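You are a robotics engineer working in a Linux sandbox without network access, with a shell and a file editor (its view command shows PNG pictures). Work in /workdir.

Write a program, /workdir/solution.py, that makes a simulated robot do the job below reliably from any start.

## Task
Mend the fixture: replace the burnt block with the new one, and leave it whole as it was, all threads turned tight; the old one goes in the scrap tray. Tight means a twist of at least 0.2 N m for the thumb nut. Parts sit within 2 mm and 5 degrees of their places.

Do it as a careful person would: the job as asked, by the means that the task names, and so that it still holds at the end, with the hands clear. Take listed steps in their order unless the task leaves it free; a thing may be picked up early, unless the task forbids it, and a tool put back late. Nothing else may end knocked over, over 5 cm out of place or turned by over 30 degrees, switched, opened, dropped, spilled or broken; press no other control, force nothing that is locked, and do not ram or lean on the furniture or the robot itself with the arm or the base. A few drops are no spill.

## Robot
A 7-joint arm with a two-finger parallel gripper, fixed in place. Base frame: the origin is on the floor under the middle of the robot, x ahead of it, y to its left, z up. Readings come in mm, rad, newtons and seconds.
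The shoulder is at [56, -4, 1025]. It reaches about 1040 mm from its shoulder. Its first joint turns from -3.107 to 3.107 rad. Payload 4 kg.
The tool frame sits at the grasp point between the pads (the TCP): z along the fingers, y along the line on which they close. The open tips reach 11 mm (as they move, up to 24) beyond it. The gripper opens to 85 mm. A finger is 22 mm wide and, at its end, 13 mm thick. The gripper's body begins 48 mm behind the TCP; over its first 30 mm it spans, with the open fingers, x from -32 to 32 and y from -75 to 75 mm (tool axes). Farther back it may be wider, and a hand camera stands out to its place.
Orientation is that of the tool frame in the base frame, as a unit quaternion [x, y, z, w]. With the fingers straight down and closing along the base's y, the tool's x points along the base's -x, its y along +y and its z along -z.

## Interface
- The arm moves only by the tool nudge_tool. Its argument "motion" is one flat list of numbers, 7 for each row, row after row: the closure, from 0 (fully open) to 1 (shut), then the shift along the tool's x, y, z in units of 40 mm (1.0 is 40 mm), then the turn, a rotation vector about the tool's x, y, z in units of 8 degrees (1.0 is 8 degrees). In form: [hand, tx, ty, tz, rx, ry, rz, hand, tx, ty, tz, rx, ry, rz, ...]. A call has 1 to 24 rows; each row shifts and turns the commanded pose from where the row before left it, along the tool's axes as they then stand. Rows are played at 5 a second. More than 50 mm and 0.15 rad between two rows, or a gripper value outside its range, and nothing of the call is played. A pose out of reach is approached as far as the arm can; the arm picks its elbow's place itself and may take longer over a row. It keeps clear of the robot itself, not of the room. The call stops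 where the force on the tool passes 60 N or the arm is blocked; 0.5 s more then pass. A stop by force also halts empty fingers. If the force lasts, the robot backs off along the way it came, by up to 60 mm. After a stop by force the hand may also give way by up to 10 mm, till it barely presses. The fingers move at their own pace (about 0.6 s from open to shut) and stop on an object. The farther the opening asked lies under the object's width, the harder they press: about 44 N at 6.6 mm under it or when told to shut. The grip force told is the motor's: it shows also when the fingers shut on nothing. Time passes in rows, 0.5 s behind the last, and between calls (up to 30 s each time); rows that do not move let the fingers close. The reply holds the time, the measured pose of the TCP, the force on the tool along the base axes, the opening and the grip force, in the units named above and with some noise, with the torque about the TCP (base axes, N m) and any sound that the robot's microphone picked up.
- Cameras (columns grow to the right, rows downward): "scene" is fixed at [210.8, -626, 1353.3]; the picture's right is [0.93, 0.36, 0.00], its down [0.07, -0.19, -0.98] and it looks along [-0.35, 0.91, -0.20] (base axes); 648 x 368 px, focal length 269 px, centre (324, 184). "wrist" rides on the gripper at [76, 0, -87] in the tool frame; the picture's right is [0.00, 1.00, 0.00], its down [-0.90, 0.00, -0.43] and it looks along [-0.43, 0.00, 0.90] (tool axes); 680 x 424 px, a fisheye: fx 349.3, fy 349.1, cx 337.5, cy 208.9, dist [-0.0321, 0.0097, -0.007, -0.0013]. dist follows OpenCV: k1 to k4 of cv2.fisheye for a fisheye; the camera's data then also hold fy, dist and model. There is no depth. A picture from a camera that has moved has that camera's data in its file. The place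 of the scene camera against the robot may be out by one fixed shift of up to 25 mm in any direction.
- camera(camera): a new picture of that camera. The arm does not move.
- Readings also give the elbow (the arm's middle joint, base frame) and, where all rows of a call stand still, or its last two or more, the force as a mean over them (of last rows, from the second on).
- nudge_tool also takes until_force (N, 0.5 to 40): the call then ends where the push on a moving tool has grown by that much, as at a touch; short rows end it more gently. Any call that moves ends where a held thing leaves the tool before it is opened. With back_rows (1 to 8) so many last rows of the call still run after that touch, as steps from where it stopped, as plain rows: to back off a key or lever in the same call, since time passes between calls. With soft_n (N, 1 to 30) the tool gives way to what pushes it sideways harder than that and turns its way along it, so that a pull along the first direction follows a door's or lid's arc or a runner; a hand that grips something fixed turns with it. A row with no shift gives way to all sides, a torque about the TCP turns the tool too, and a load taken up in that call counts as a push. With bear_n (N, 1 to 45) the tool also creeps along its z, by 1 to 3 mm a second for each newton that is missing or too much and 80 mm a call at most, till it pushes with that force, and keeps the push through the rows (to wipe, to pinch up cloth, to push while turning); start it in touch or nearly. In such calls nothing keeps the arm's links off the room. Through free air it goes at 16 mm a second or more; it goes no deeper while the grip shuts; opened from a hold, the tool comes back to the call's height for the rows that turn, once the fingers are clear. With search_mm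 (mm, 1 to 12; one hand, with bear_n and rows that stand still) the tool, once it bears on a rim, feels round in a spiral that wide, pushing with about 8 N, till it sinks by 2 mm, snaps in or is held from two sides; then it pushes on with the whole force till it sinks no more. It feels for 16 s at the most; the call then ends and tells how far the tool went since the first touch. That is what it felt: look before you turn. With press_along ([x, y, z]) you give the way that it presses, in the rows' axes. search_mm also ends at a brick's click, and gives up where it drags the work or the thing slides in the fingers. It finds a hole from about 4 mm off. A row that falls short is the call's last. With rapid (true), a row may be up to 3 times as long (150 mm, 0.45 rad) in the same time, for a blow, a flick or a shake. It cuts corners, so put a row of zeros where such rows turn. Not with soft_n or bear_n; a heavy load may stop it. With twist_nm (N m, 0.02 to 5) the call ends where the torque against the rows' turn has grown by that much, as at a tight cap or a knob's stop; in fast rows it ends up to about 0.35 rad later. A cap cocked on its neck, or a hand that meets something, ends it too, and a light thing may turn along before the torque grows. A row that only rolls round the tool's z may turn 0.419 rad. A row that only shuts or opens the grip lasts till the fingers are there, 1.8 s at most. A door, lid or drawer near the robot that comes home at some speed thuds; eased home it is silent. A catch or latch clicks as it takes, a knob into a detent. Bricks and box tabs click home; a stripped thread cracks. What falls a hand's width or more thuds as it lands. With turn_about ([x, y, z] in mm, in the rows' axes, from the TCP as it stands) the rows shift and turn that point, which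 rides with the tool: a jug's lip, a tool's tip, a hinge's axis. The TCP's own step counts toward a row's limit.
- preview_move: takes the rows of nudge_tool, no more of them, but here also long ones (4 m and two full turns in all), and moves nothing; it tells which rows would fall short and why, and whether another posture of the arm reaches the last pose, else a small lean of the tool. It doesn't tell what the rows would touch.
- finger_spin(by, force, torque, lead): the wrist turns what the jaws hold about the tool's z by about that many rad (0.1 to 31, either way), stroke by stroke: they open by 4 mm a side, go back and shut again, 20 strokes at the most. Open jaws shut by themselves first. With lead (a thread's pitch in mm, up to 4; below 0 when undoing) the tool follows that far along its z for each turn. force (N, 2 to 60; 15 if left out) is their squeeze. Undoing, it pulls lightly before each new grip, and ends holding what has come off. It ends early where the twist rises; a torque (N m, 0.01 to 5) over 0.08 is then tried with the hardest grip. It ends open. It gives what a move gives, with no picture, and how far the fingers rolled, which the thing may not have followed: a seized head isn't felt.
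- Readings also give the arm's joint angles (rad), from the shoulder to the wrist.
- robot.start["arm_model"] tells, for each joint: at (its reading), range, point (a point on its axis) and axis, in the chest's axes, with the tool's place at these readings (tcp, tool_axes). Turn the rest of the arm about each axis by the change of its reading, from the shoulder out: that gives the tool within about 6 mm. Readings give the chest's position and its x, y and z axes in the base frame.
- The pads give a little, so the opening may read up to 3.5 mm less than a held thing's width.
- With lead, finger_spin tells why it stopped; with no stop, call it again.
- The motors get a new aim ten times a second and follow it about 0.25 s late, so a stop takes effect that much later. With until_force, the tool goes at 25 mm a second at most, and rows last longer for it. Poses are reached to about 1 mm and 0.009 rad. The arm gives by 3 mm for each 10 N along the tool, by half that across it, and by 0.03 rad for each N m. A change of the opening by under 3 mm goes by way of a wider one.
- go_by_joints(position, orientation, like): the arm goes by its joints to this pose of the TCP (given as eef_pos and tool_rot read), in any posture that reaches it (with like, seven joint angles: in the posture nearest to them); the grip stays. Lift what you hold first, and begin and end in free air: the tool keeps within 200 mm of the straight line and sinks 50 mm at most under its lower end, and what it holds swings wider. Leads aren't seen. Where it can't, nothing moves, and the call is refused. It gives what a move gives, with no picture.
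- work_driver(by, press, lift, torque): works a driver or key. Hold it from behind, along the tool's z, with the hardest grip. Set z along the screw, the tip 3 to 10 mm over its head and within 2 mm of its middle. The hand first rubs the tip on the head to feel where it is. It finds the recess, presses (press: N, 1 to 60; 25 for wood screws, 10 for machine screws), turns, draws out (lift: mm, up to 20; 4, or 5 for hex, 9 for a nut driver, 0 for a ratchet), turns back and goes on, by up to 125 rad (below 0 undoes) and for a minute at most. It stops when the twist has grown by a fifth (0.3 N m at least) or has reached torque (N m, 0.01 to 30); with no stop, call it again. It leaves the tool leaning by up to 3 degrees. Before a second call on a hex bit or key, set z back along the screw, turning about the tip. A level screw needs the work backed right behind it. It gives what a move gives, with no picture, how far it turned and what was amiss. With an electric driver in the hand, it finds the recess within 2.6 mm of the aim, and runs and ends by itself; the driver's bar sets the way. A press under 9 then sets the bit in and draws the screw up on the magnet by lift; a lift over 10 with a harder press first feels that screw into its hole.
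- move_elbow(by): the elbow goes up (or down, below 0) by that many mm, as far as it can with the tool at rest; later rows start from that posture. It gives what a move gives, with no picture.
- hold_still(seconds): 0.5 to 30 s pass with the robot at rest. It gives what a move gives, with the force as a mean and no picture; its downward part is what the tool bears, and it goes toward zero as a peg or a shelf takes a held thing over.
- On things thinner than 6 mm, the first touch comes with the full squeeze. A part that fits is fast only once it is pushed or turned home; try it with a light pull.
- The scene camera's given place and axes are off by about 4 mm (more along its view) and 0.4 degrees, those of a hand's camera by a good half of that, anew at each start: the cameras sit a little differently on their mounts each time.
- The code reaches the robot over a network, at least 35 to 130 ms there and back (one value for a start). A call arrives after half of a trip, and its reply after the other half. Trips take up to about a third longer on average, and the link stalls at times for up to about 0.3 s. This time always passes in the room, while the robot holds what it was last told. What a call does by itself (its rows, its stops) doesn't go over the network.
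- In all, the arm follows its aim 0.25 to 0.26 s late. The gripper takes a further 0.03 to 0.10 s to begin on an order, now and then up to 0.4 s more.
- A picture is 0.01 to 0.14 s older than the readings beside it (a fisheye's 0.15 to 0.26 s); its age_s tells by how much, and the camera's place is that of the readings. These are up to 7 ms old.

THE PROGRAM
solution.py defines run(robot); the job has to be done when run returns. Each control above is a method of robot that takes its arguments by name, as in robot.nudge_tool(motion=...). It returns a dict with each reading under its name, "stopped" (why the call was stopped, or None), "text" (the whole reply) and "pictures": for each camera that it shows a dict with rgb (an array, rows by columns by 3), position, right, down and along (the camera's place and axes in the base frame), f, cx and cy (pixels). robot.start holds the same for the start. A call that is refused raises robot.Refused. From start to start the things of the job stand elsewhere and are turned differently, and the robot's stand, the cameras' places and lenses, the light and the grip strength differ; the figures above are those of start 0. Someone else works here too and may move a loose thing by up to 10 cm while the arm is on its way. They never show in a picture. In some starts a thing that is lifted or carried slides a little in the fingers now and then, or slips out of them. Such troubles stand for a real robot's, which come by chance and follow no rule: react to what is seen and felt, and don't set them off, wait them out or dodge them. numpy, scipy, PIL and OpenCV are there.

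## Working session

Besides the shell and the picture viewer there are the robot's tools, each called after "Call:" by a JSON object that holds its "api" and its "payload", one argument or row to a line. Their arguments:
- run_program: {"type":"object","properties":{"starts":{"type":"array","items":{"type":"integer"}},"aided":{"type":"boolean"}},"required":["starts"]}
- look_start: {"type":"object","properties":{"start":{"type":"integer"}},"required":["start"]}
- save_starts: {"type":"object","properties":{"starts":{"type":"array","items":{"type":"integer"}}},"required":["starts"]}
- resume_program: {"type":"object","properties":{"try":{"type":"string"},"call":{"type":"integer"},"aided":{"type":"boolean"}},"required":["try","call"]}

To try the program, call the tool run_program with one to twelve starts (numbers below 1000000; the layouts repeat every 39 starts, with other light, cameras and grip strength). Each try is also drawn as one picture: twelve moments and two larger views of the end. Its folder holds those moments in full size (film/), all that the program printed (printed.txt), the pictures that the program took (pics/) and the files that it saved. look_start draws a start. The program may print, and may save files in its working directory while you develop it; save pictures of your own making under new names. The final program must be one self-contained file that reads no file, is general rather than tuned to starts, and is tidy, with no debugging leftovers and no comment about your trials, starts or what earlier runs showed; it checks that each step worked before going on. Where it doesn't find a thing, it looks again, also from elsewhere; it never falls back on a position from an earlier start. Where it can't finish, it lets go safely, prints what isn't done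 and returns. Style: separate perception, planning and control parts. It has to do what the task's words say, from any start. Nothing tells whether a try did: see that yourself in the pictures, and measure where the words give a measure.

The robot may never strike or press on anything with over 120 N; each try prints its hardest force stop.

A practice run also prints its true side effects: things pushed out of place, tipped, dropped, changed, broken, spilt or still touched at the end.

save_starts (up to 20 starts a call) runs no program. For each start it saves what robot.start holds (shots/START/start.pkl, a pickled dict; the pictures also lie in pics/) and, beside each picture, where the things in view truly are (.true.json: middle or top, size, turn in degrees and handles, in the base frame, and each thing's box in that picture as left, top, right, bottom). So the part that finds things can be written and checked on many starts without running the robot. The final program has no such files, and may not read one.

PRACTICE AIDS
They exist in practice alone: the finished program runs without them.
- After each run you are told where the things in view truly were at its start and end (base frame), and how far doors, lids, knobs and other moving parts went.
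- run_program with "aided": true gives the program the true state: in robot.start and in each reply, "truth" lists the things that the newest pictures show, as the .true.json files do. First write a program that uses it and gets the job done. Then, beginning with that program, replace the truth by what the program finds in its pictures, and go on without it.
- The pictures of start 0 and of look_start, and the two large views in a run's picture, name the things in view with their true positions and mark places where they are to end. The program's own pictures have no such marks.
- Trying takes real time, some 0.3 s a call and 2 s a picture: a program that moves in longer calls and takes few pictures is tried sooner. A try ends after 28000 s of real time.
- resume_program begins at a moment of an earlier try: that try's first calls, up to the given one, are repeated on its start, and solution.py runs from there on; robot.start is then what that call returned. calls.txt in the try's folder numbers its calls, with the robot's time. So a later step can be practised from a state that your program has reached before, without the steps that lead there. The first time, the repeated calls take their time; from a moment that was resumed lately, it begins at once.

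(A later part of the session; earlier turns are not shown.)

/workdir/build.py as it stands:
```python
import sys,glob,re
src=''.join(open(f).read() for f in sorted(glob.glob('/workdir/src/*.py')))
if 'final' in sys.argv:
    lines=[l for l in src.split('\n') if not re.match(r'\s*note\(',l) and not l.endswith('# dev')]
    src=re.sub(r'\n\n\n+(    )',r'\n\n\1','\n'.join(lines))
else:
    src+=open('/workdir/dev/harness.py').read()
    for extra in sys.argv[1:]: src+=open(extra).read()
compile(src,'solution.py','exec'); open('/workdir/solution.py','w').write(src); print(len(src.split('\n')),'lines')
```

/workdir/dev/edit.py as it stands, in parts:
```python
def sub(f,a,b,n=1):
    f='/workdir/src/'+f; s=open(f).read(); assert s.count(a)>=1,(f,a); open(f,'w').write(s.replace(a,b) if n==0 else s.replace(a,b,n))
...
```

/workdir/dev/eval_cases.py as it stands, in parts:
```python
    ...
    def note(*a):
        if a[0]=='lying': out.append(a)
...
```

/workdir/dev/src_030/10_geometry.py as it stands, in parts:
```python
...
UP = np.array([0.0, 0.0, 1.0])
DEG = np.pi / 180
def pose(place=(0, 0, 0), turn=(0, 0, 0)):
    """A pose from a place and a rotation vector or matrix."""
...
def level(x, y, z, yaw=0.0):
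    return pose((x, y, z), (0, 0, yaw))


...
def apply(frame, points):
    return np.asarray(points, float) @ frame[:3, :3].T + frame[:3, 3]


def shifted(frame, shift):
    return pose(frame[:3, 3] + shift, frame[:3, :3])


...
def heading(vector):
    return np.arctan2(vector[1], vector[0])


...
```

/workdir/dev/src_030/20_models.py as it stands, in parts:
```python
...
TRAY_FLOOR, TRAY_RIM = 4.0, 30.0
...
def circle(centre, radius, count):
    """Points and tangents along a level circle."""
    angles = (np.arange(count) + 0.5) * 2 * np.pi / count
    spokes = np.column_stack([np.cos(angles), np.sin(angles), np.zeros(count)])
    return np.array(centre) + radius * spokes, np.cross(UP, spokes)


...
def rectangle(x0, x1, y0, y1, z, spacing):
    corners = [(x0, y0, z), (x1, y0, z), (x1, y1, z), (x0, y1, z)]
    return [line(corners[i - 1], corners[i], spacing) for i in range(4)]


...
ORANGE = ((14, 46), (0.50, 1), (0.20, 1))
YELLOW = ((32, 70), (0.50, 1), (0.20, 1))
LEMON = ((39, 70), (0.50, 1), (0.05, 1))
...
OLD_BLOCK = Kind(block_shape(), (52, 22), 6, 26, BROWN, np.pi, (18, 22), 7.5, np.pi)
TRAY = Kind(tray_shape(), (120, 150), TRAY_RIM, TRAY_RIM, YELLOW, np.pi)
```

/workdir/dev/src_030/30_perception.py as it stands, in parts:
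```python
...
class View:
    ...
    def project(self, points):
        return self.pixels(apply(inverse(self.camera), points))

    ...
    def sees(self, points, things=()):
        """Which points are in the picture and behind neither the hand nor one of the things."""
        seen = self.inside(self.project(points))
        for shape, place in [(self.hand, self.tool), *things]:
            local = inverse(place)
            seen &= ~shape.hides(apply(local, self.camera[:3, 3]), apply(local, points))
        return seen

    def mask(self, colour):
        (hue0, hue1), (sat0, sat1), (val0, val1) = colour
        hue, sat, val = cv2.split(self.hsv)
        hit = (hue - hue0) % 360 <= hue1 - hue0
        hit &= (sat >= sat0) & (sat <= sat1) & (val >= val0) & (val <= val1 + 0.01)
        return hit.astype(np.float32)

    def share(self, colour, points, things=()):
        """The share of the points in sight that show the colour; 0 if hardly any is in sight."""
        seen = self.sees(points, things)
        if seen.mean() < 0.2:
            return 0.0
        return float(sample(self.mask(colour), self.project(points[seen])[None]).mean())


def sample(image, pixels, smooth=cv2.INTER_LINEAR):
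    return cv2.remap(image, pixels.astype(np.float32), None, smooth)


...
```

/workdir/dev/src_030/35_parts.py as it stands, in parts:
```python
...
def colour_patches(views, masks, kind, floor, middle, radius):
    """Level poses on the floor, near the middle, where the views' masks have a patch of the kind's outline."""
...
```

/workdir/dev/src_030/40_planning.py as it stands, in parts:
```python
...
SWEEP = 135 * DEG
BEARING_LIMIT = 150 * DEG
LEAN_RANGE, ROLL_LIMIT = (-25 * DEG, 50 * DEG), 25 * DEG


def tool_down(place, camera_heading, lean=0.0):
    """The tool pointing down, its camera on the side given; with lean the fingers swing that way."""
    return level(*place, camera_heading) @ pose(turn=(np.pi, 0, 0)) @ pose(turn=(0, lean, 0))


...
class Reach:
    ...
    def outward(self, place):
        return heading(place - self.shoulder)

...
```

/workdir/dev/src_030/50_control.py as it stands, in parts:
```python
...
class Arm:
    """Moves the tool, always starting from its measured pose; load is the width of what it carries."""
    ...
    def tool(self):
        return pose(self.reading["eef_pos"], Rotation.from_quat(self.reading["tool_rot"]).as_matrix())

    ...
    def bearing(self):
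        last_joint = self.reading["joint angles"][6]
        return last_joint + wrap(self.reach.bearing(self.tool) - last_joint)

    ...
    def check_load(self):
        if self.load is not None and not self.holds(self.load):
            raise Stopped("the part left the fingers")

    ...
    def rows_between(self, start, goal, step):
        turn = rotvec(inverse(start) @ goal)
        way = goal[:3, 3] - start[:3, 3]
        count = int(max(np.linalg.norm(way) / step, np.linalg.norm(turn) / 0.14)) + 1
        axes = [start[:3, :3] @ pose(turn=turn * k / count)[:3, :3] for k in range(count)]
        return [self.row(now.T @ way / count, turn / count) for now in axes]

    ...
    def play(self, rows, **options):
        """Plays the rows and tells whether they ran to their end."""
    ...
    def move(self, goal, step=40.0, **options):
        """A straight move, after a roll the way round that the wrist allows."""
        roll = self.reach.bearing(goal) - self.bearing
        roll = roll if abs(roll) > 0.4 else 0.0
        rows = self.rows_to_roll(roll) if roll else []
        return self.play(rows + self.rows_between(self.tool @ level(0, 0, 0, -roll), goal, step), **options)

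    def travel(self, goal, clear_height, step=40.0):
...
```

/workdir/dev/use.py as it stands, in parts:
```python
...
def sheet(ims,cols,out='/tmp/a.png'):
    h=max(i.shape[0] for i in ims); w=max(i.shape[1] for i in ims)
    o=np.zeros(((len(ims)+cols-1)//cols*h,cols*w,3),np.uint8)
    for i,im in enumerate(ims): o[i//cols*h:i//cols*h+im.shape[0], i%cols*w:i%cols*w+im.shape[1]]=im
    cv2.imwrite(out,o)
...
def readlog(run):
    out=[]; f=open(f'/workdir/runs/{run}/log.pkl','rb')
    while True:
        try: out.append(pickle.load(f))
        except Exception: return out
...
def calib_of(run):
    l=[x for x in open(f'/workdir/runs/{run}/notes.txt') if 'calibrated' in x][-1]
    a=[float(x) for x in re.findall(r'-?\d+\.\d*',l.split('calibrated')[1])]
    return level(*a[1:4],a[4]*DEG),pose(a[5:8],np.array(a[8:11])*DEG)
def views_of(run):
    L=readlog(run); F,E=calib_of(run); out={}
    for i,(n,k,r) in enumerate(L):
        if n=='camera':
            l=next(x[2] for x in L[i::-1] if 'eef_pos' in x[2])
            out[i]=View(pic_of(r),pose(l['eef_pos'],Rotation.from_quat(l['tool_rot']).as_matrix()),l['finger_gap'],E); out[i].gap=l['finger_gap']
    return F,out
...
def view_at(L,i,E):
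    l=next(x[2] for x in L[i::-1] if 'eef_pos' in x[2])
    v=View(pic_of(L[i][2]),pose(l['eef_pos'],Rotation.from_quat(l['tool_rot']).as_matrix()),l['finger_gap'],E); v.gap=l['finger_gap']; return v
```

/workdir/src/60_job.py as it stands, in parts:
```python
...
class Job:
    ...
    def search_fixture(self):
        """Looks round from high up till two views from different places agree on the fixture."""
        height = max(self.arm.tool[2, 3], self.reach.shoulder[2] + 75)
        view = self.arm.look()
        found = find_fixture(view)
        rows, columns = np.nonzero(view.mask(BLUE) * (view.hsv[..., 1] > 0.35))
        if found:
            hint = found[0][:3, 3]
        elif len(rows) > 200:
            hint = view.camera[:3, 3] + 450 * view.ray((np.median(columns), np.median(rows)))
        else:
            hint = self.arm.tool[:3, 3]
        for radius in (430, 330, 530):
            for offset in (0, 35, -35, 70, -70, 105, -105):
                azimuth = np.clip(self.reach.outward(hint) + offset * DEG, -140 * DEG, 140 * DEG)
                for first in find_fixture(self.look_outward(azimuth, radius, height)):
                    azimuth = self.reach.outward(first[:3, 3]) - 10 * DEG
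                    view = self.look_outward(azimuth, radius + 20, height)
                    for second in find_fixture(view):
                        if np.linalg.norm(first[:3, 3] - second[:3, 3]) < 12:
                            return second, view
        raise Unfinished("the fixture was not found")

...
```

```bash
cd /workdir
cat > dev/p_mast.py <<'E'

def _run(robot):
    arm = Arm(robot)
    def show(tag):
        r = arm.reading; note(tag, r["t"], r["eef_pos"], r["elbow"], r["joint angles"], [v for k, v in r.items() if "out of" in k], r["stopped"])
    def stuck():
        now = arm.tool; arm.move(shifted(now, (1100 - now[2, 3]) * UP))
        az = 80 * DEG
        goal = tool_down(np.r_[arm.reach.shoulder[:2] + 430 * np.array([np.cos(az), np.sin(az)]), 1100], az, 32 * DEG)
        arm.move(goal); show("try"); return goal
    home, q0 = arm.tool, list(arm.reading["joint angles"])
    def back():
        arm.reading = robot.go_by_joints(position=[float(x) for x in home[:3, 3]], orientation=[float(x) for x in Rotation.from_matrix(home[:3, :3]).as_quat()], like=q0); show("home")
    goal = stuck()
    arm.move(shifted(arm.tool, (60, 0, 0))); show("shift x")
    arm.move(goal); show("again")
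    back(); goal = stuck()
    arm.reading = robot.move_elbow(by=-40); show("elbow -40"); note(arm.reading["text"].replace("\n", " / ")[:900])
    arm.move(goal); show("again")
    back(); goal = stuck()
    q = np.array(arm.reading["joint angles"]) + [-0.6, 0, -0.6, 0, 0, 0, 0]
    arm.reading = robot.go_by_joints(position=arm.reading["eef_pos"], orientation=arm.reading["tool_rot"], like=[float(x) for x in q]); show("by joints")
    arm.move(goal); show("again")
    back(); goal = stuck()
    q = np.array(arm.reading["joint angles"]) + [-0.6, 0, -0.6, 0, 0, 0, 0]
    arm.reading = robot.go_by_joints(position=[float(x) for x in goal[:3, 3]], orientation=[float(x) for x in Rotation.from_matrix(goal[:3, :3]).as_quat()], like=[float(x) for x in q]); show("by joints to goal")
    for az in (90, 100, 110, 60):
        az *= DEG
        arm.move(tool_down(np.r_[arm.reach.shoulder[:2] + 430 * np.array([np.cos(az), np.sin(az)]), 1100], az, 32 * DEG)); show(f"az {az/DEG:.0f}")
E
python3 build.py dev/p_mast.py
```

```text
1765 lines
```

Call:
{"api": "run_program", "payload": {
  "starts": [1007],
  "aided": true
}}

```text
start 1007: the program ran to its end; ended at 50 s after 22 calls; force stops 0; side effects: none; picture: runs/032_start1007/film.png
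truly, at the start (base frame, mm): new block middle [105.0, 768.0, 763.0], turned -94.0 degrees; clamp plate middle [136.0, 603.0, 795.0], turned -45.0 degrees; thumb nut middle [104.0, 636.0, 807.0], turned -45.0 degrees; thumb nut middle [169.0, 571.0, 807.0], turned -45.0 degrees; burnt block middle [136.0, 603.0, 798.0], turned -45.0 degrees; scrap tray top [342.0, 490.0, 754.0], turned -42.0 degrees; scrap tray middle [342.0, 490.0, 765.0], turned -42.0 degrees
truly, at the end (base frame, mm): new block middle [105.0, 768.0, 763.0], turned -94.0 degrees; clamp plate middle [136.0, 603.0, 795.0], turned -45.0 degrees; thumb nut middle [104.0, 636.0, 807.0], turned -45.0 degrees; thumb nut middle [169.0, 571.0, 807.0], turned -45.0 degrees; burnt block middle [136.0, 603.0, 798.0], turned -45.0 degrees; scrap tray top [342.0, 490.0, 754.0], turned -42.0 degrees; scrap tray middle [342.0, 490.0, 765.0], turned -42.0 degrees
```

```bash
cd /workdir && grep -v KEYS runs/032_start1007/notes.txt | cut -c1-700
```

```text
[2] try 3.50 [96.1, 449.6, 1099.6] [58.2, 132.2, 1422.4] [1.641, 0.318, 0.222, 1.307, -0.068, 1.508, 0.061] ["row 6 (row 6: the arm would meet the robot's body; short by 9.0 mm and 0.105 rad)"] None
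[3] shift x 4.60 [157.3, 448.5, 1098.2] [73.9, 142.2, 1422.3] [1.511, 0.339, 0.239, 1.281, -0.08, 1.515, 0.206] [] None
[4] again 7.00 [133.1, 425.3, 1101.8] [56.5, -38.4, 1445.3] [1.354, -0.087, -0.044, 1.915, 0.003, 0.754, -0.009] [] None
[5] home 12.50 [95.4, 449.4, 1046.1] [83.0, 137.6, 1420.4] [1.442, 0.346, -0.066, 1.436, 0.021, 1.356, 1.632] [] None
[7] try 16.00 [96.5, 449.0, 1100.7] [52.7, 133.0, 1425.2] [1.669, 0.316, 0.267, 1.309, -0.082, 1.508, 0.086] ["row 6 (row 6: the arm would meet the robot's body; short by 10.0 mm and 0.122 rad)"] None
[8] elbow -40 17.00 [96.5, 449.0, 1100.7] [52.7, 133.0, 1425.2] [1.669, 0.316, 0.265, 1.309, -0.082, 1.508, 0.087] ['row 1'] None
[8] t: 17.0 / eef_pos: [96.5, 449.0, 1100.7] / tool_rot: [0.732, 0.681, 0.008, -0.006] / wrist_force: [-0.2, 0.2, 0.1] / moment: [-0.03, -0.04, 0.02] / finger_gap: 85.2 / grip_force: 0.0 / joint angles: [1.669, 0.316, 0.265, 1.309, -0.082, 1.508, 0.087] / elbow: [52.7, 133.0, 1425.2] / out of reach, approached as far as the arm can: row 1 / chest position: [0.0, 0.0, 1024.8] / chest axes: [[1.0, 0.0, 0.0], [0.0, 1.0, 0.0], [0.0, 0.0, 1.0]]
[9] again 17.80 [96.5, 449.0, 1100.6] [52.7, 133.0, 1425.2] [1.669, 0.316, 0.265, 1.309, -0.082, 1.508, 0.087] ["row 1 (row 1: the arm would meet the robot's body; short by 12.0 mm and 0.14 rad)"] None
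[10] home 23.10 [95.5, 449.4, 1046.3] [82.8, 143.6, 1418.7] [1.457, 0.349, -0.051, 1.429, 0.021, 1.365, 1.628] [] None
[12] try 26.70 [97.1, 448.5, 1100.0] [54.9, 130.8, 1425.6] [1.663, 0.314, 0.255, 1.312, -0.073, 1.504, 0.072] ["row 6 (row 6: the arm would meet the robot's body; short by 8.0 mm and 0.087 rad)"] None
[13] by joints 29.00 [97.0, 448.0, 1100.0] [109.7, 127.9, 1424.2] [1.244, 0.339, -0.37, 1.299, 0.131, 1.506, -0.117] [] None
[14] again 30.50 [134.4, 424.0, 1100.6] [45.3, -31.6, 1444.4] [1.04, -0.082, -0.312, 1.908, -0.072, 0.759, 0.075] [] None
[15] home 35.80 [95.3, 449.5, 1046.5] [84.3, 142.3, 1421.1] [1.454, 0.347, -0.052, 1.431, 0.019, 1.361, 1.635] [] None
[17] try 39.30 [96.8, 448.6, 1100.4] [55.8, 130.3, 1425.3] [1.67, 0.311, 0.264, 1.318, -0.079, 1.499, 0.072] ["row 6 (row 6: the arm would meet the robot's body; short by 10.0 mm and 0.122 rad)"] None
[18] by joints to goal 43.00 [134.7, 424.0, 1100.0] [60.9, -35.8, 1444.4] [1.438, -0.089, 0.04, 1.922, 0.01, 0.75, -0.007] [] None
[19] az 90 44.10 [60.5, 430.8, 1101.8] [61.9, -39.1, 1445.2] [1.501, -0.087, -0.054, 1.915, -0.019, 0.756, 0.024] [] None
[20] az 100 45.20 [-13.4, 422.2, 1098.1] [67.0, -38.2, 1443.2] [1.566, -0.089, -0.155, 1.927, -0.037, 0.745, 0.042] [] None
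[21] az 110 47.80 [-69.9, 408.5, 1099.7] [101.2, -27.9, 1443.9] [2.468, -0.126, 0.525, 1.941, 0.126, 0.754, -0.117] ["row 2 (row 2: the arm would meet the robot's body; short by 19.0 mm and 0.052 rad)"] None
[22] az 60 50.40 [273.7, 372.8, 1100.6] [105.6, -60.4, 1438.7] [2.079, -0.188, 0.874, 1.941, 0.297, 0.782, -0.274] [] None
```

```bash
cd /workdir && cat > /tmp/a.py <<'E'
exec(open('dev/use.py').read())
F,V=views_of('031_start1005')
print(list(V)[:40])
T=level(506.5,434,750,-41*DEG)
ims=[]
for i in (240,260,294):
    v=V[i]; m=v.mask(YELLOW)
    inner = np.vstack([edge[0] for edge in rectangle(-48, 48, -62, 62, TRAY_RIM, 8)])
    P=colour_patches([v],[m],TRAY,750,T[:3,3],220)
    print(i,[(p[:2,3].round(),round(heading(p[:3,0])/DEG), v.share(YELLOW,apply(p,inner))) for p in P])
    im=v.rgb[...,::-1].astype(np.uint8).copy()
    for p in P[:1]:
        for q in v.project(apply(p,inner)): cv2.circle(im,tuple(q.astype(int).tolist()),1,(0,0,255),-1)
    ims+=[im,np.dstack([m*255]*3).astype(np.uint8)]
    h=sample(v.hsv,v.project(apply(T,inner))[None])[0]; print(np.percentile(h,[2,10,50,90],axis=0))
sheet(ims,2)
E
python3 /tmp/a.py
```

```text
[2, 6, 10, 14, 18, 21, 25, 29, 32, 83, 86, 89, 92, 110, 115, 119, 162, 166, 170, 173, 191, 195, 198, 202, 214, 219, 223, 227, 240, 244, 248, 251, 254, 257, 260, 263, 267, 271, 275, 278]
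240 [(array([508., 433.]), 135, 0.692307710647583)]
[[11.71  0.25  0.02]
 [41.49  0.63  0.11]
 [45.56  0.74  0.3 ]
 [47.41  0.97  0.58]]
260 [(array([506., 433.]), 142, 0.6111111044883728)]
[[10.72  0.2   0.11]
 [41.17  0.61  0.13]
 [45.62  0.75  0.4 ]
 [47.64  0.97  0.65]]
294 [(array([508., 433.]), 142, 0.7091290354728699)]
[[24.98  0.38  0.08]
 [41.65  0.64  0.11]
 [46.02  0.73  0.37]
 [47.8   0.95  0.64]]
```

View /tmp/a.png

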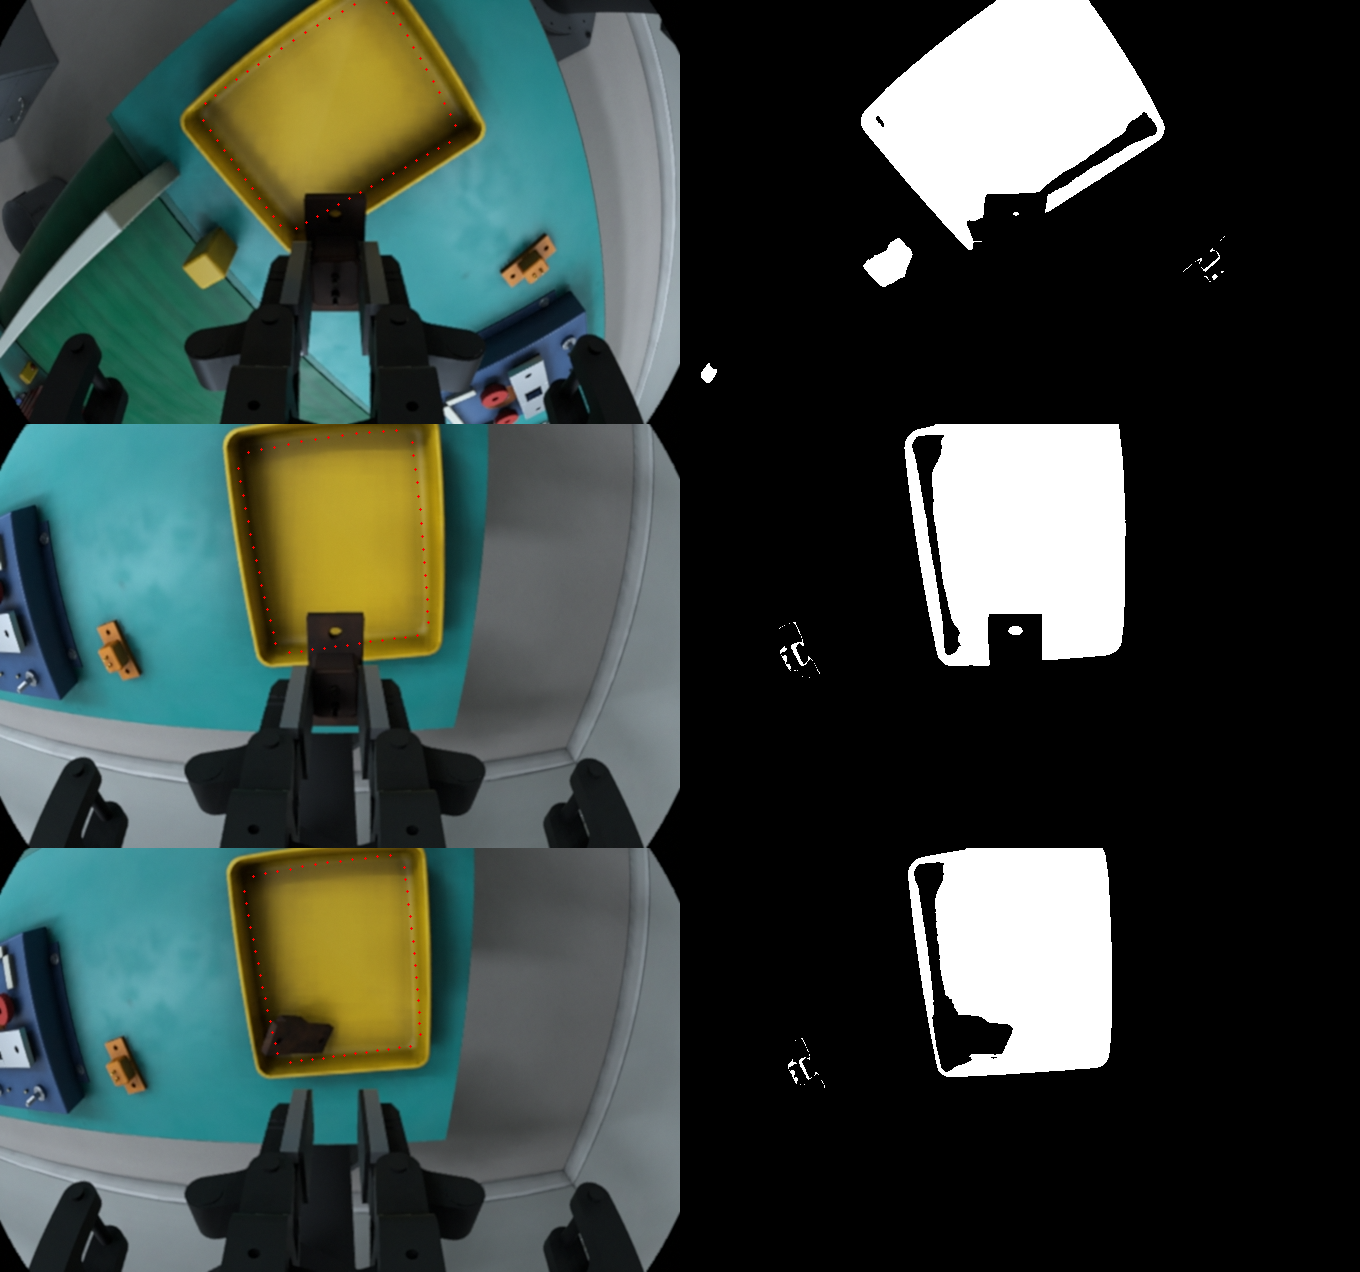

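```bash
cd /workdir && cat > /tmp/a.py <<'E'
exec(open('dev/use.py').read())
inner = np.vstack([edge[0] for edge in rectangle(-48, 48, -62, 62, TRAY_RIM, 8)])
pts = np.array([(x, y, TRAY_FLOOR + 8) for x in range(-50, 51, 2) for y in range(-64, 65, 2)])
C={'old':YELLOW,'a':((32,70),(0.5,1),(0.05,1)),'b':((36,70),(0.55,1),(0.04,1))}
for d in sorted(glob.glob('runs/022*')+glob.glob('runs/031*')+glob.glob('runs/026*')):
    run=d.split('/')[1]; N=open(d+'/notes.txt').read()
    calls=[int(x) for x in re.findall(r'\[(\d+)\] tray ',N)]; filled={int(x) for x in re.findall(r'\[(\d+)\] in the tray',N)}
    if not calls: continue
    L=readlog(run); F,E=calib_of(run); out=[]
    for i in calls[:2]+calls[-1:]:
        v=view_at(L,i,E); o=[]
        P=colour_patches([v],[v.mask(C['a'])],TRAY,750,v.tool[:3,3],220)
        if not P: out.append('none'); continue
        p=P[0]; held=[(OLD_BLOCK.shape,v.tool@pose((0,0,31),(np.pi,0,0)))] if v.gap<21 else []
        for k,c in C.items():
            q=apply(p,pts); o.append('%.2f/%4.0f'%(v.share(c,apply(p,inner),held),4*v.sees(q,held).sum()*(1-v.share(c,q,held))))
        out.append(('E ' if held else 'F ')+' '.join(o))
    print(run[:3],run[9:].ljust(5),' | '.join(out))
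E
python3 /tmp/a.py
```

```text
022 109   E 1.00/  31 1.00/  16 1.00/  39 | F 1.00/1033 1.00/1001 1.00/1055 | F 1.00/1000 1.00/ 987 1.00/1050
022 110   E 1.00/   8 1.00/   0 1.00/   0 | F 1.00/ 982 1.00/ 961 1.00/1037 | F 1.00/ 970 1.00/ 961 1.00/1040
022 122   E 0.98/  62 1.00/   0 1.00/   2 | F 0.98/1061 1.00/ 936 1.00/ 975 | F 1.00/ 962 1.00/ 904 1.00/ 957
022 78    E 0.98/  33 1.00/   0 1.00/   0 | F 0.98/1038 1.00/ 985 1.00/1045 | F 0.98/1070 1.00/ 994 1.00/1059
022 79    E 0.98/  58 1.00/   0 1.00/   2 | F 0.98/ 994 1.00/ 941 1.00/ 979 | F 1.00/ 943 1.00/ 918 1.00/ 974
022 80    E 1.00/   0 1.00/   0 1.00/   0 | F 1.00/ 995 1.00/ 974 1.00/1008 | F 0.97/1065 1.00/ 976 1.00/1025
022 81    E 0.88/ 120 1.00/   2 1.00/   4 | F 0.94/1099 1.00/ 969 0.98/1014 | F 0.95/1153 1.00/ 995 1.00/1047
022 84    E 0.98/  62 1.00/  31 1.00/  60 | F 0.98/1000 1.00/ 909 1.00/ 976 | F 1.00/ 962 1.00/ 934 1.00/1001
022 85    E 1.00/  19 1.00/  19 0.92/ 187 | F 1.00/1028 1.00/1028 0.98/1262 | F 1.00/1047 1.00/1045 0.93/1375
022 86    E 1.00/   3 1.00/   2 1.00/   7 | F 1.00/1015 1.00/1000 1.00/1071 | F 1.00/1037 1.00/ 994 1.00/1094
022 88    E 1.00/   4 1.00/   0 1.00/  12 | F 1.00/1010 1.00/ 995 1.00/1072 | F 0.98/1041 1.00/ 997 1.00/1107
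022 89    E 1.00/  16 1.00/   0 1.00/   3 | F 0.99/1008 1.00/ 984 1.00/1058 | F 1.00/ 991 1.00/ 978 1.00/1048
026 48    F 0.98/  28 1.00/   0 1.00/   0 | F 0.98/ 884 1.00/ 804 1.00/ 862 | F 0.98/ 813 1.00/ 763 1.00/ 819
026 55    F 0.98/  45 1.00/   0 1.00/   0 | F 0.98/ 657 1.00/ 627 1.00/ 744 | F 0.98/ 685 1.00/ 637 1.00/ 710
026 57    E 0.98/   1 1.00/   0 1.00/   0 | F 0.98/1017 1.00/ 988 1.00/1067 | F 1.00/ 982 1.00/ 982 1.00/1054
026 59    E 1.00/   3 1.00/   0 1.00/   7 | F 0.93/1094 1.00/ 981 1.00/1051 | F 0.96/1042 1.00/ 976 1.00/1034
026 69    E 1.00/   8 1.00/   0 1.00/   0 | F 1.00/ 998 1.00/ 972 1.00/1044 | F 0.98/1031 1.00/ 972 1.00/1034
026 71    F 1.00/   5 1.00/   0 1.00/   0 | F 0.98/ 616 1.00/ 603 1.00/ 655 | F 1.00/ 716 1.00/ 704 1.00/ 760
026 75    F 0.96/  88 1.00/   0 1.00/   0 | F 0.96/ 769 1.00/ 580 1.00/ 643 | F 0.98/ 853 1.00/ 764 1.00/ 822
026 83    F 0.71/ 143 1.00/   1 1.00/  15 | F 0.98/  84 1.00/   0 1.00/   0 | F 1.00/1009 1.00/ 937 1.00/1039
031 1001  F 0.89/  91 1.00/   0 1.00/   0 | F 0.94/  97 1.00/   0 1.00/   0 | F 1.00/ 823 1.00/ 786 1.00/ 839
031 1002  E 0.94/  52 1.00/   0 1.00/   0 | F 0.98/1050 1.00/ 981 1.00/1047 | F 1.00/ 983 1.00/ 964 1.00/1023
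031 1003  E 0.98/  65 1.00/   0 0.98/   1 | F 0.98/1068 1.00/ 968 1.00/1031 | F 0.98/1049 1.00/ 975 1.00/1069
031 1004  F 1.00/  28 1.00/   0 1.00/   0 | F 0.96/ 655 1.00/ 594 1.00/ 639 | F 1.00/ 639 1.00/ 632 1.00/ 687
031 1005  E 0.76/  62 1.00/   5 1.00/   4 | E 0.76/ 232 1.00/   3 1.00/  18 | E 0.69/ 455 0.96/ 139 0.94/ 146
031 1006  F 0.97/  57 1.00/   0 1.00/   2 | E 0.98/  34 0.98/   0 0.98/   0 | F 1.00/ 985 1.00/ 955 1.00/1018
031 1008  F 1.00/   2 1.00/   0 1.00/   0 | F 0.98/1023 1.00/ 965 1.00/1038 | F 1.00/ 958 1.00/ 943 1.00/1012
031 1009  F 1.00/  16 1.00/   0 1.00/   0 | E 0.94/  45 1.00/   0 0.98/   0 | F 0.99/ 886 1.00/ 848 1.00/ 905
031 1010  E 0.99/  15 1.00/   3 1.00/  14 | F 1.00/ 980 1.00/ 964 1.00/1018 | F 0.98/1042 1.00/ 946 1.00/1019
```

Call:
{"api": "save_starts", "payload": {
  "starts": [2000,2001,2002,2003,2004,2005,2006,2007,2008,2009,2010,2011,2012,2013,2014,2015,2016,2017,2018,2019]
}}

```text
shots/2000: start.pkl, pics/000_scene.true.json, pics/000_wrist.true.json
shots/2001: start.pkl, pics/000_scene.true.json, pics/000_wrist.true.json
shots/2002: start.pkl, pics/000_scene.true.json, pics/000_wrist.true.json
shots/2003: start.pkl, pics/000_scene.true.json, pics/000_wrist.true.json
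shots/2004: start.pkl, pics/000_scene.true.json, pics/000_wrist.true.json
shots/2005: start.pkl, pics/000_scene.true.json, pics/000_wrist.true.json
shots/2006: start.pkl, pics/000_scene.true.json, pics/000_wrist.true.json
shots/2007: start.pkl, pics/000_scene.true.json, pics/000_wrist.true.json
shots/2008: start.pkl, pics/000_scene.true.json, pics/000_wrist.true.json
shots/2009: start.pkl, pics/000_scene.true.json, pics/000_wrist.true.json
shots/2010: start.pkl, pics/000_scene.true.json, pics/000_wrist.true.json
shots/2011: start.pkl, pics/000_scene.true.json, pics/000_wrist.true.json
shots/2012: start.pkl, pics/000_scene.true.json, pics/000_wrist.true.json
shots/2013: start.pkl, pics/000_scene.true.json, pics/000_wrist.true.json
shots/2014: start.pkl, pics/000_scene.true.json, pics/000_wrist.true.json
shots/2015: start.pkl, pics/000_scene.true.json, pics/000_wrist.true.json
shots/2016: start.pkl, pics/000_scene.true.json, pics/000_wrist.true.json
shots/2017: start.pkl, pics/000_scene.true.json, pics/000_wrist.true.json
shots/2018: start.pkl, pics/000_scene.true.json, pics/000_wrist.true.json
shots/2019: start.pkl, pics/000_scene.true.json, pics/000_wrist.true.json
```

```bash
cd /workdir && python3 - <<'E'
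import sys; sys.path.insert(0,'dev')
from edit import *
sub('20_models.py','YELLOW = ((32, 70), (0.50, 1), (0.20, 1))','YELLOW = ((32, 70), (0.50, 1), (0.05, 1))')
sub('50_control.py','''        return self.play(rows + self.rows_between(self.tool @ level(0, 0, 0, -roll), goal, step), **options)
''','''        done = self.play(rows + self.rows_between(self.tool @ level(0, 0, 0, -roll), goal, step), **options)
        return done or (not options and "robot's body" in self.reading["text"] and self.go_round(goal))

    def go_round(self, goal):
        """Goes on to the goal by the joints, which takes a raised elbow past the robot's own mast."""
        try:
            self.reading = self.robot.go_by_joints(position=goal[:3, 3].tolist(), like=self.reading["joint angles"],
                                                   orientation=Rotation.from_matrix(goal[:3, :3]).as_quat().tolist())
        except self.robot.Refused:
            return False
        self.check_load()
        return not self.reading["stopped"]
''')
sub('60_job.py','azimuth = np.clip(self.reach.outward(hint) + offset * DEG, -140 * DEG, 140 * DEG)','azimuth = np.clip(self.reach.outward(hint) + offset * DEG, *AZIMUTH_RANGE)')
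sub('40_planning.py','BEARING_LIMIT = 150 * DEG\n','BEARING_LIMIT = 150 * DEG\nAZIMUTH_RANGE = (-140 * DEG, 90 * DEG)\n')
E
cat shots/2000/pics/000_wrist.true.json | head -c 1200
```

```text
{"time_s": 0.0, "things": [{"name": "new block", "centre": [413.0, 580.0, 763.0], "size": [52.0, 22.0, 26.0], "yaw": -36.0, "tilt": 0, "foot_top_z": [750.0, 776.0], "box": [399, 337, 428, 361]}, {"name": "clamp plate", "centre": [243.0, 639.0, 795.0], "size": [120.0, 36.0, 8.0], "yaw": -45.0, "tilt": 0, "foot_top_z": [791.0, 799.0], "box": [433, 257, 511, 314]}, {"name": "thumb nut", "centre": [210.0, 671.0, 807.0], "size": [27.0, 27.0, 17.0], "yaw": -45.0, "tilt": 0, "foot_top_z": [799.0, 816.0], "box": [493, 266, 511, 285]}, {"name": "thumb nut", "centre": [275.0, 606.0, 807.0], "size": [27.0, 27.0, 17.0], "yaw": -45.0, "tilt": 0, "foot_top_z": [799.0, 816.0], "box": [439, 306, 456, 325]}, {"name": "burnt block", "centre": [243.0, 639.0, 798.0], "size": [52.0, 22.0, 26.0], "yaw": -45.0, "tilt": 0, "foot_top_z": [785.0, 811.0]}, {"name": "scrap tray", "top": [486.0, 464.0, 754.0], "size": [114.0, 144.0], "yaw": -42.0}]}
```

Call:
{"api": "save_starts", "payload": {
  "starts": [2020,2021,2022,2023,2024,2025,2026,2027,2028,2029,2030,2031,2032,2033,2034,2035,2036,2037,2038,2039]
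}}

```text
shots/2020: start.pkl, pics/000_scene.true.json, pics/000_wrist.true.json
shots/2021: start.pkl, pics/000_scene.true.json, pics/000_wrist.true.json
shots/2022: start.pkl, pics/000_scene.true.json, pics/000_wrist.true.json
shots/2023: start.pkl, pics/000_scene.true.json, pics/000_wrist.true.json
shots/2024: start.pkl, pics/000_scene.true.json, pics/000_wrist.true.json
shots/2025: start.pkl, pics/000_scene.true.json, pics/000_wrist.true.json
shots/2026: start.pkl, pics/000_scene.true.json, pics/000_wrist.true.json
shots/2027: start.pkl, pics/000_scene.true.json, pics/000_wrist.true.json
shots/2028: start.pkl, pics/000_scene.true.json, pics/000_wrist.true.json
shots/2029: start.pkl, pics/000_scene.true.json, pics/000_wrist.true.json
shots/2030: start.pkl, pics/000_scene.true.json, pics/000_wrist.true.json
shots/2031: start.pkl, pics/000_scene.true.json, pics/000_wrist.true.json
shots/2032: start.pkl, pics/000_scene.true.json, pics/000_wrist.true.json
shots/2033: start.pkl, pics/000_scene.true.json, pics/000_wrist.true.json
shots/2034: start.pkl, pics/000_scene.true.json, pics/000_wrist.true.json
shots/2035: start.pkl, pics/000_scene.true.json, pics/000_wrist.true.json
shots/2036: start.pkl, pics/000_scene.true.json, pics/000_wrist.true.json
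shots/2037: start.pkl, pics/000_scene.true.json, pics/000_wrist.true.json
shots/2038: start.pkl, pics/000_scene.true.json, pics/000_wrist.true.json
shots/2039: start.pkl, pics/000_scene.true.json, pics/000_wrist.true.json
```

Call:
{"api": "save_starts", "payload": {
  "starts": [2040,2041,2042,2043,2044,2045,2046,2047,2048,2049,2050,2051,2052,2053,2054,2055,2056,2057,2058,2059]
}}

```text
shots/2040: start.pkl, pics/000_scene.true.json, pics/000_wrist.true.json
shots/2041: start.pkl, pics/000_scene.true.json, pics/000_wrist.true.json
shots/2042: start.pkl, pics/000_scene.true.json, pics/000_wrist.true.json
shots/2043: start.pkl, pics/000_scene.true.json, pics/000_wrist.true.json
shots/2044: start.pkl, pics/000_scene.true.json, pics/000_wrist.true.json
shots/2045: start.pkl, pics/000_scene.true.json, pics/000_wrist.true.json
shots/2046: start.pkl, pics/000_scene.true.json, pics/000_wrist.true.json
shots/2047: start.pkl, pics/000_scene.true.json, pics/000_wrist.true.json
shots/2048: start.pkl, pics/000_scene.true.json, pics/000_wrist.true.json
shots/2049: start.pkl, pics/000_scene.true.json, pics/000_wrist.true.json
shots/2050: start.pkl, pics/000_scene.true.json, pics/000_wrist.true.json
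shots/2051: start.pkl, pics/000_scene.true.json, pics/000_wrist.true.json
shots/2052: start.pkl, pics/000_scene.true.json, pics/000_wrist.true.json
shots/2053: start.pkl, pics/000_scene.true.json, pics/000_wrist.true.json
shots/2054: start.pkl, pics/000_scene.true.json, pics/000_wrist.true.json
shots/2055: start.pkl, pics/000_scene.true.json, pics/000_wrist.true.json
shots/2056: start.pkl, pics/000_scene.true.json, pics/000_wrist.true.json
shots/2057: start.pkl, pics/000_scene.true.json, pics/000_wrist.true.json
shots/2058: start.pkl, pics/000_scene.true.json, pics/000_wrist.true.json
shots/2059: start.pkl, pics/000_scene.true.json, pics/000_wrist.true.json
```

Call:
{"api": "save_starts", "payload": {
  "starts": [2060,2061,2062,2063,2064,2065,2066,2067,2068,2069,2070,2071,2072,2073,2074,2075,2076,2077,2078,2079]
}}

```text
shots/2060: start.pkl, pics/000_scene.true.json, pics/000_wrist.true.json
shots/2061: start.pkl, pics/000_scene.true.json, pics/000_wrist.true.json
shots/2062: start.pkl, pics/000_scene.true.json, pics/000_wrist.true.json
shots/2063: start.pkl, pics/000_scene.true.json, pics/000_wrist.true.json
shots/2064: start.pkl, pics/000_scene.true.json, pics/000_wrist.true.json
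shots/2065: start.pkl, pics/000_scene.true.json, pics/000_wrist.true.json
shots/2066: start.pkl, pics/000_scene.true.json, pics/000_wrist.true.json
shots/2067: start.pkl, pics/000_scene.true.json, pics/000_wrist.true.json
shots/2068: start.pkl, pics/000_scene.true.json, pics/000_wrist.true.json
shots/2069: start.pkl, pics/000_scene.true.json, pics/000_wrist.true.json
shots/2070: start.pkl, pics/000_scene.true.json, pics/000_wrist.true.json
shots/2071: start.pkl, pics/000_scene.true.json, pics/000_wrist.true.json
shots/2072: start.pkl, pics/000_scene.true.json, pics/000_wrist.true.json
shots/2073: start.pkl, pics/000_scene.true.json, pics/000_wrist.true.json
shots/2074: start.pkl, pics/000_scene.true.json, pics/000_wrist.true.json
shots/2075: start.pkl, pics/000_scene.true.json, pics/000_wrist.true.json
shots/2076: start.pkl, pics/000_scene.true.json, pics/000_wrist.true.json
shots/2077: start.pkl, pics/000_scene.true.json, pics/000_wrist.true.json
shots/2078: start.pkl, pics/000_scene.true.json, pics/000_wrist.true.json
shots/2079: start.pkl, pics/000_scene.true.json, pics/000_wrist.true.json
```

Call:
{"api": "save_starts", "payload": {
  "starts": [2080,2081,2082,2083,2084,2085,2086,2087,2088,2089,2090,2091,2092,2093,2094,2095,2096,2097,2098,2099]
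}}

```text
shots/2080: start.pkl, pics/000_scene.true.json, pics/000_wrist.true.json
shots/2081: start.pkl, pics/000_scene.true.json, pics/000_wrist.true.json
shots/2082: start.pkl, pics/000_scene.true.json, pics/000_wrist.true.json
shots/2083: start.pkl, pics/000_scene.true.json, pics/000_wrist.true.json
shots/2084: start.pkl, pics/000_scene.true.json, pics/000_wrist.true.json
shots/2085: start.pkl, pics/000_scene.true.json, pics/000_wrist.true.json
shots/2086: start.pkl, pics/000_scene.true.json, pics/000_wrist.true.json
shots/2087: start.pkl, pics/000_scene.true.json, pics/000_wrist.true.json
shots/2088: start.pkl, pics/000_scene.true.json, pics/000_wrist.true.json
shots/2089: start.pkl, pics/000_scene.true.json, pics/000_wrist.true.json
shots/2090: start.pkl, pics/000_scene.true.json, pics/000_wrist.true.json
shots/2091: start.pkl, pics/000_scene.true.json, pics/000_wrist.true.json
shots/2092: start.pkl, pics/000_scene.true.json, pics/000_wrist.true.json
shots/2093: start.pkl, pics/000_scene.true.json, pics/000_wrist.true.json
shots/2094: start.pkl, pics/000_scene.true.json, pics/000_wrist.true.json
shots/2095: start.pkl, pics/000_scene.true.json, pics/000_wrist.true.json
shots/2096: start.pkl, pics/000_scene.true.json, pics/000_wrist.true.json
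shots/2097: start.pkl, pics/000_scene.true.json, pics/000_wrist.true.json
shots/2098: start.pkl, pics/000_scene.true.json, pics/000_wrist.true.json
shots/2099: start.pkl, pics/000_scene.true.json, pics/000_wrist.true.json
```

Call:
{"api": "save_starts", "payload": {
  "starts": [2100,2101,2102,2103,2104,2105,2106,2107,2108,2109,2110,2111,2112,2113,2114,2115,2116,2117,2118,2119]
}}

```text
shots/2100: start.pkl, pics/000_scene.true.json, pics/000_wrist.true.json
shots/2101: start.pkl, pics/000_scene.true.json, pics/000_wrist.true.json
shots/2102: start.pkl, pics/000_scene.true.json, pics/000_wrist.true.json
shots/2103: start.pkl, pics/000_scene.true.json, pics/000_wrist.true.json
shots/2104: start.pkl, pics/000_scene.true.json, pics/000_wrist.true.json
shots/2105: start.pkl, pics/000_scene.true.json, pics/000_wrist.true.json
shots/2106: start.pkl, pics/000_scene.true.json, pics/000_wrist.true.json
shots/2107: start.pkl, pics/000_scene.true.json, pics/000_wrist.true.json
shots/2108: start.pkl, pics/000_scene.true.json, pics/000_wrist.true.json
shots/2109: start.pkl, pics/000_scene.true.json, pics/000_wrist.true.json
shots/2110: start.pkl, pics/000_scene.true.json, pics/000_wrist.true.json
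shots/2111: start.pkl, pics/000_scene.true.json, pics/000_wrist.true.json
shots/2112: start.pkl, pics/000_scene.true.json, pics/000_wrist.true.json
shots/2113: start.pkl, pics/000_scene.true.json, pics/000_wrist.true.json
shots/2114: start.pkl, pics/000_scene.true.json, pics/000_wrist.true.json
shots/2115: start.pkl, pics/000_scene.true.json, pics/000_wrist.true.json
shots/2116: start.pkl, pics/000_scene.true.json, pics/000_wrist.true.json
shots/2117: start.pkl, pics/000_scene.true.json, pics/000_wrist.true.json
shots/2118: start.pkl, pics/000_scene.true.json, pics/000_wrist.true.json
shots/2119: start.pkl, pics/000_scene.true.json, pics/000_wrist.true.json
```

Call:
{"api": "save_starts", "payload": {
  "starts": [2120,2121,2122,2123,2124,2125,2126,2127,2128,2129,2130,2131,2132,2133,2134,2135,2136,2137,2138,2139]
}}

```text
shots/2120: start.pkl, pics/000_scene.true.json, pics/000_wrist.true.json
shots/2121: start.pkl, pics/000_scene.true.json, pics/000_wrist.true.json
shots/2122: start.pkl, pics/000_scene.true.json, pics/000_wrist.true.json
shots/2123: start.pkl, pics/000_scene.true.json, pics/000_wrist.true.json
shots/2124: start.pkl, pics/000_scene.true.json, pics/000_wrist.true.json
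shots/2125: start.pkl, pics/000_scene.true.json, pics/000_wrist.true.json
shots/2126: start.pkl, pics/000_scene.true.json, pics/000_wrist.true.json
shots/2127: start.pkl, pics/000_scene.true.json, pics/000_wrist.true.json
shots/2128: start.pkl, pics/000_scene.true.json, pics/000_wrist.true.json
shots/2129: start.pkl, pics/000_scene.true.json, pics/000_wrist.true.json
shots/2130: start.pkl, pics/000_scene.true.json, pics/000_wrist.true.json
shots/2131: start.pkl, pics/000_scene.true.json, pics/000_wrist.true.json
shots/2132: start.pkl, pics/000_scene.true.json, pics/000_wrist.true.json
shots/2133: start.pkl, pics/000_scene.true.json, pics/000_wrist.true.json
shots/2134: start.pkl, pics/000_scene.true.json, pics/000_wrist.true.json
shots/2135: start.pkl, pics/000_scene.true.json, pics/000_wrist.true.json
shots/2136: start.pkl, pics/000_scene.true.json, pics/000_wrist.true.json
shots/2137: start.pkl, pics/000_scene.true.json, pics/000_wrist.true.json
shots/2138: start.pkl, pics/000_scene.true.json, pics/000_wrist.true.json
shots/2139: start.pkl, pics/000_scene.true.json, pics/000_wrist.true.json
```

Call:
{"api": "save_starts", "payload": {
  "starts": [2140,2141,2142,2143,2144,2145,2146,2147,2148,2149,2150,2151,2152,2153,2154,2155,2156,2157,2158,2159]
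}}

```text
shots/2140: start.pkl, pics/000_scene.true.json, pics/000_wrist.true.json
shots/2141: start.pkl, pics/000_scene.true.json, pics/000_wrist.true.json
shots/2142: start.pkl, pics/000_scene.true.json, pics/000_wrist.true.json
shots/2143: start.pkl, pics/000_scene.true.json, pics/000_wrist.true.json
shots/2144: start.pkl, pics/000_scene.true.json, pics/000_wrist.true.json
shots/2145: start.pkl, pics/000_scene.true.json, pics/000_wrist.true.json
shots/2146: start.pkl, pics/000_scene.true.json, pics/000_wrist.true.json
shots/2147: start.pkl, pics/000_scene.true.json, pics/000_wrist.true.json
shots/2148: start.pkl, pics/000_scene.true.json, pics/000_wrist.true.json
shots/2149: start.pkl, pics/000_scene.true.json, pics/000_wrist.true.json
shots/2150: start.pkl, pics/000_scene.true.json, pics/000_wrist.true.json
shots/2151: start.pkl, pics/000_scene.true.json, pics/000_wrist.true.json
shots/2152: start.pkl, pics/000_scene.true.json, pics/000_wrist.true.json
shots/2153: start.pkl, pics/000_scene.true.json, pics/000_wrist.true.json
shots/2154: start.pkl, pics/000_scene.true.json, pics/000_wrist.true.json
shots/2155: start.pkl, pics/000_scene.true.json, pics/000_wrist.true.json
shots/2156: start.pkl, pics/000_scene.true.json, pics/000_wrist.true.json
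shots/2157: start.pkl, pics/000_scene.true.json, pics/000_wrist.true.json
shots/2158: start.pkl, pics/000_scene.true.json, pics/000_wrist.true.json
shots/2159: start.pkl, pics/000_scene.true.json, pics/000_wrist.true.json
```

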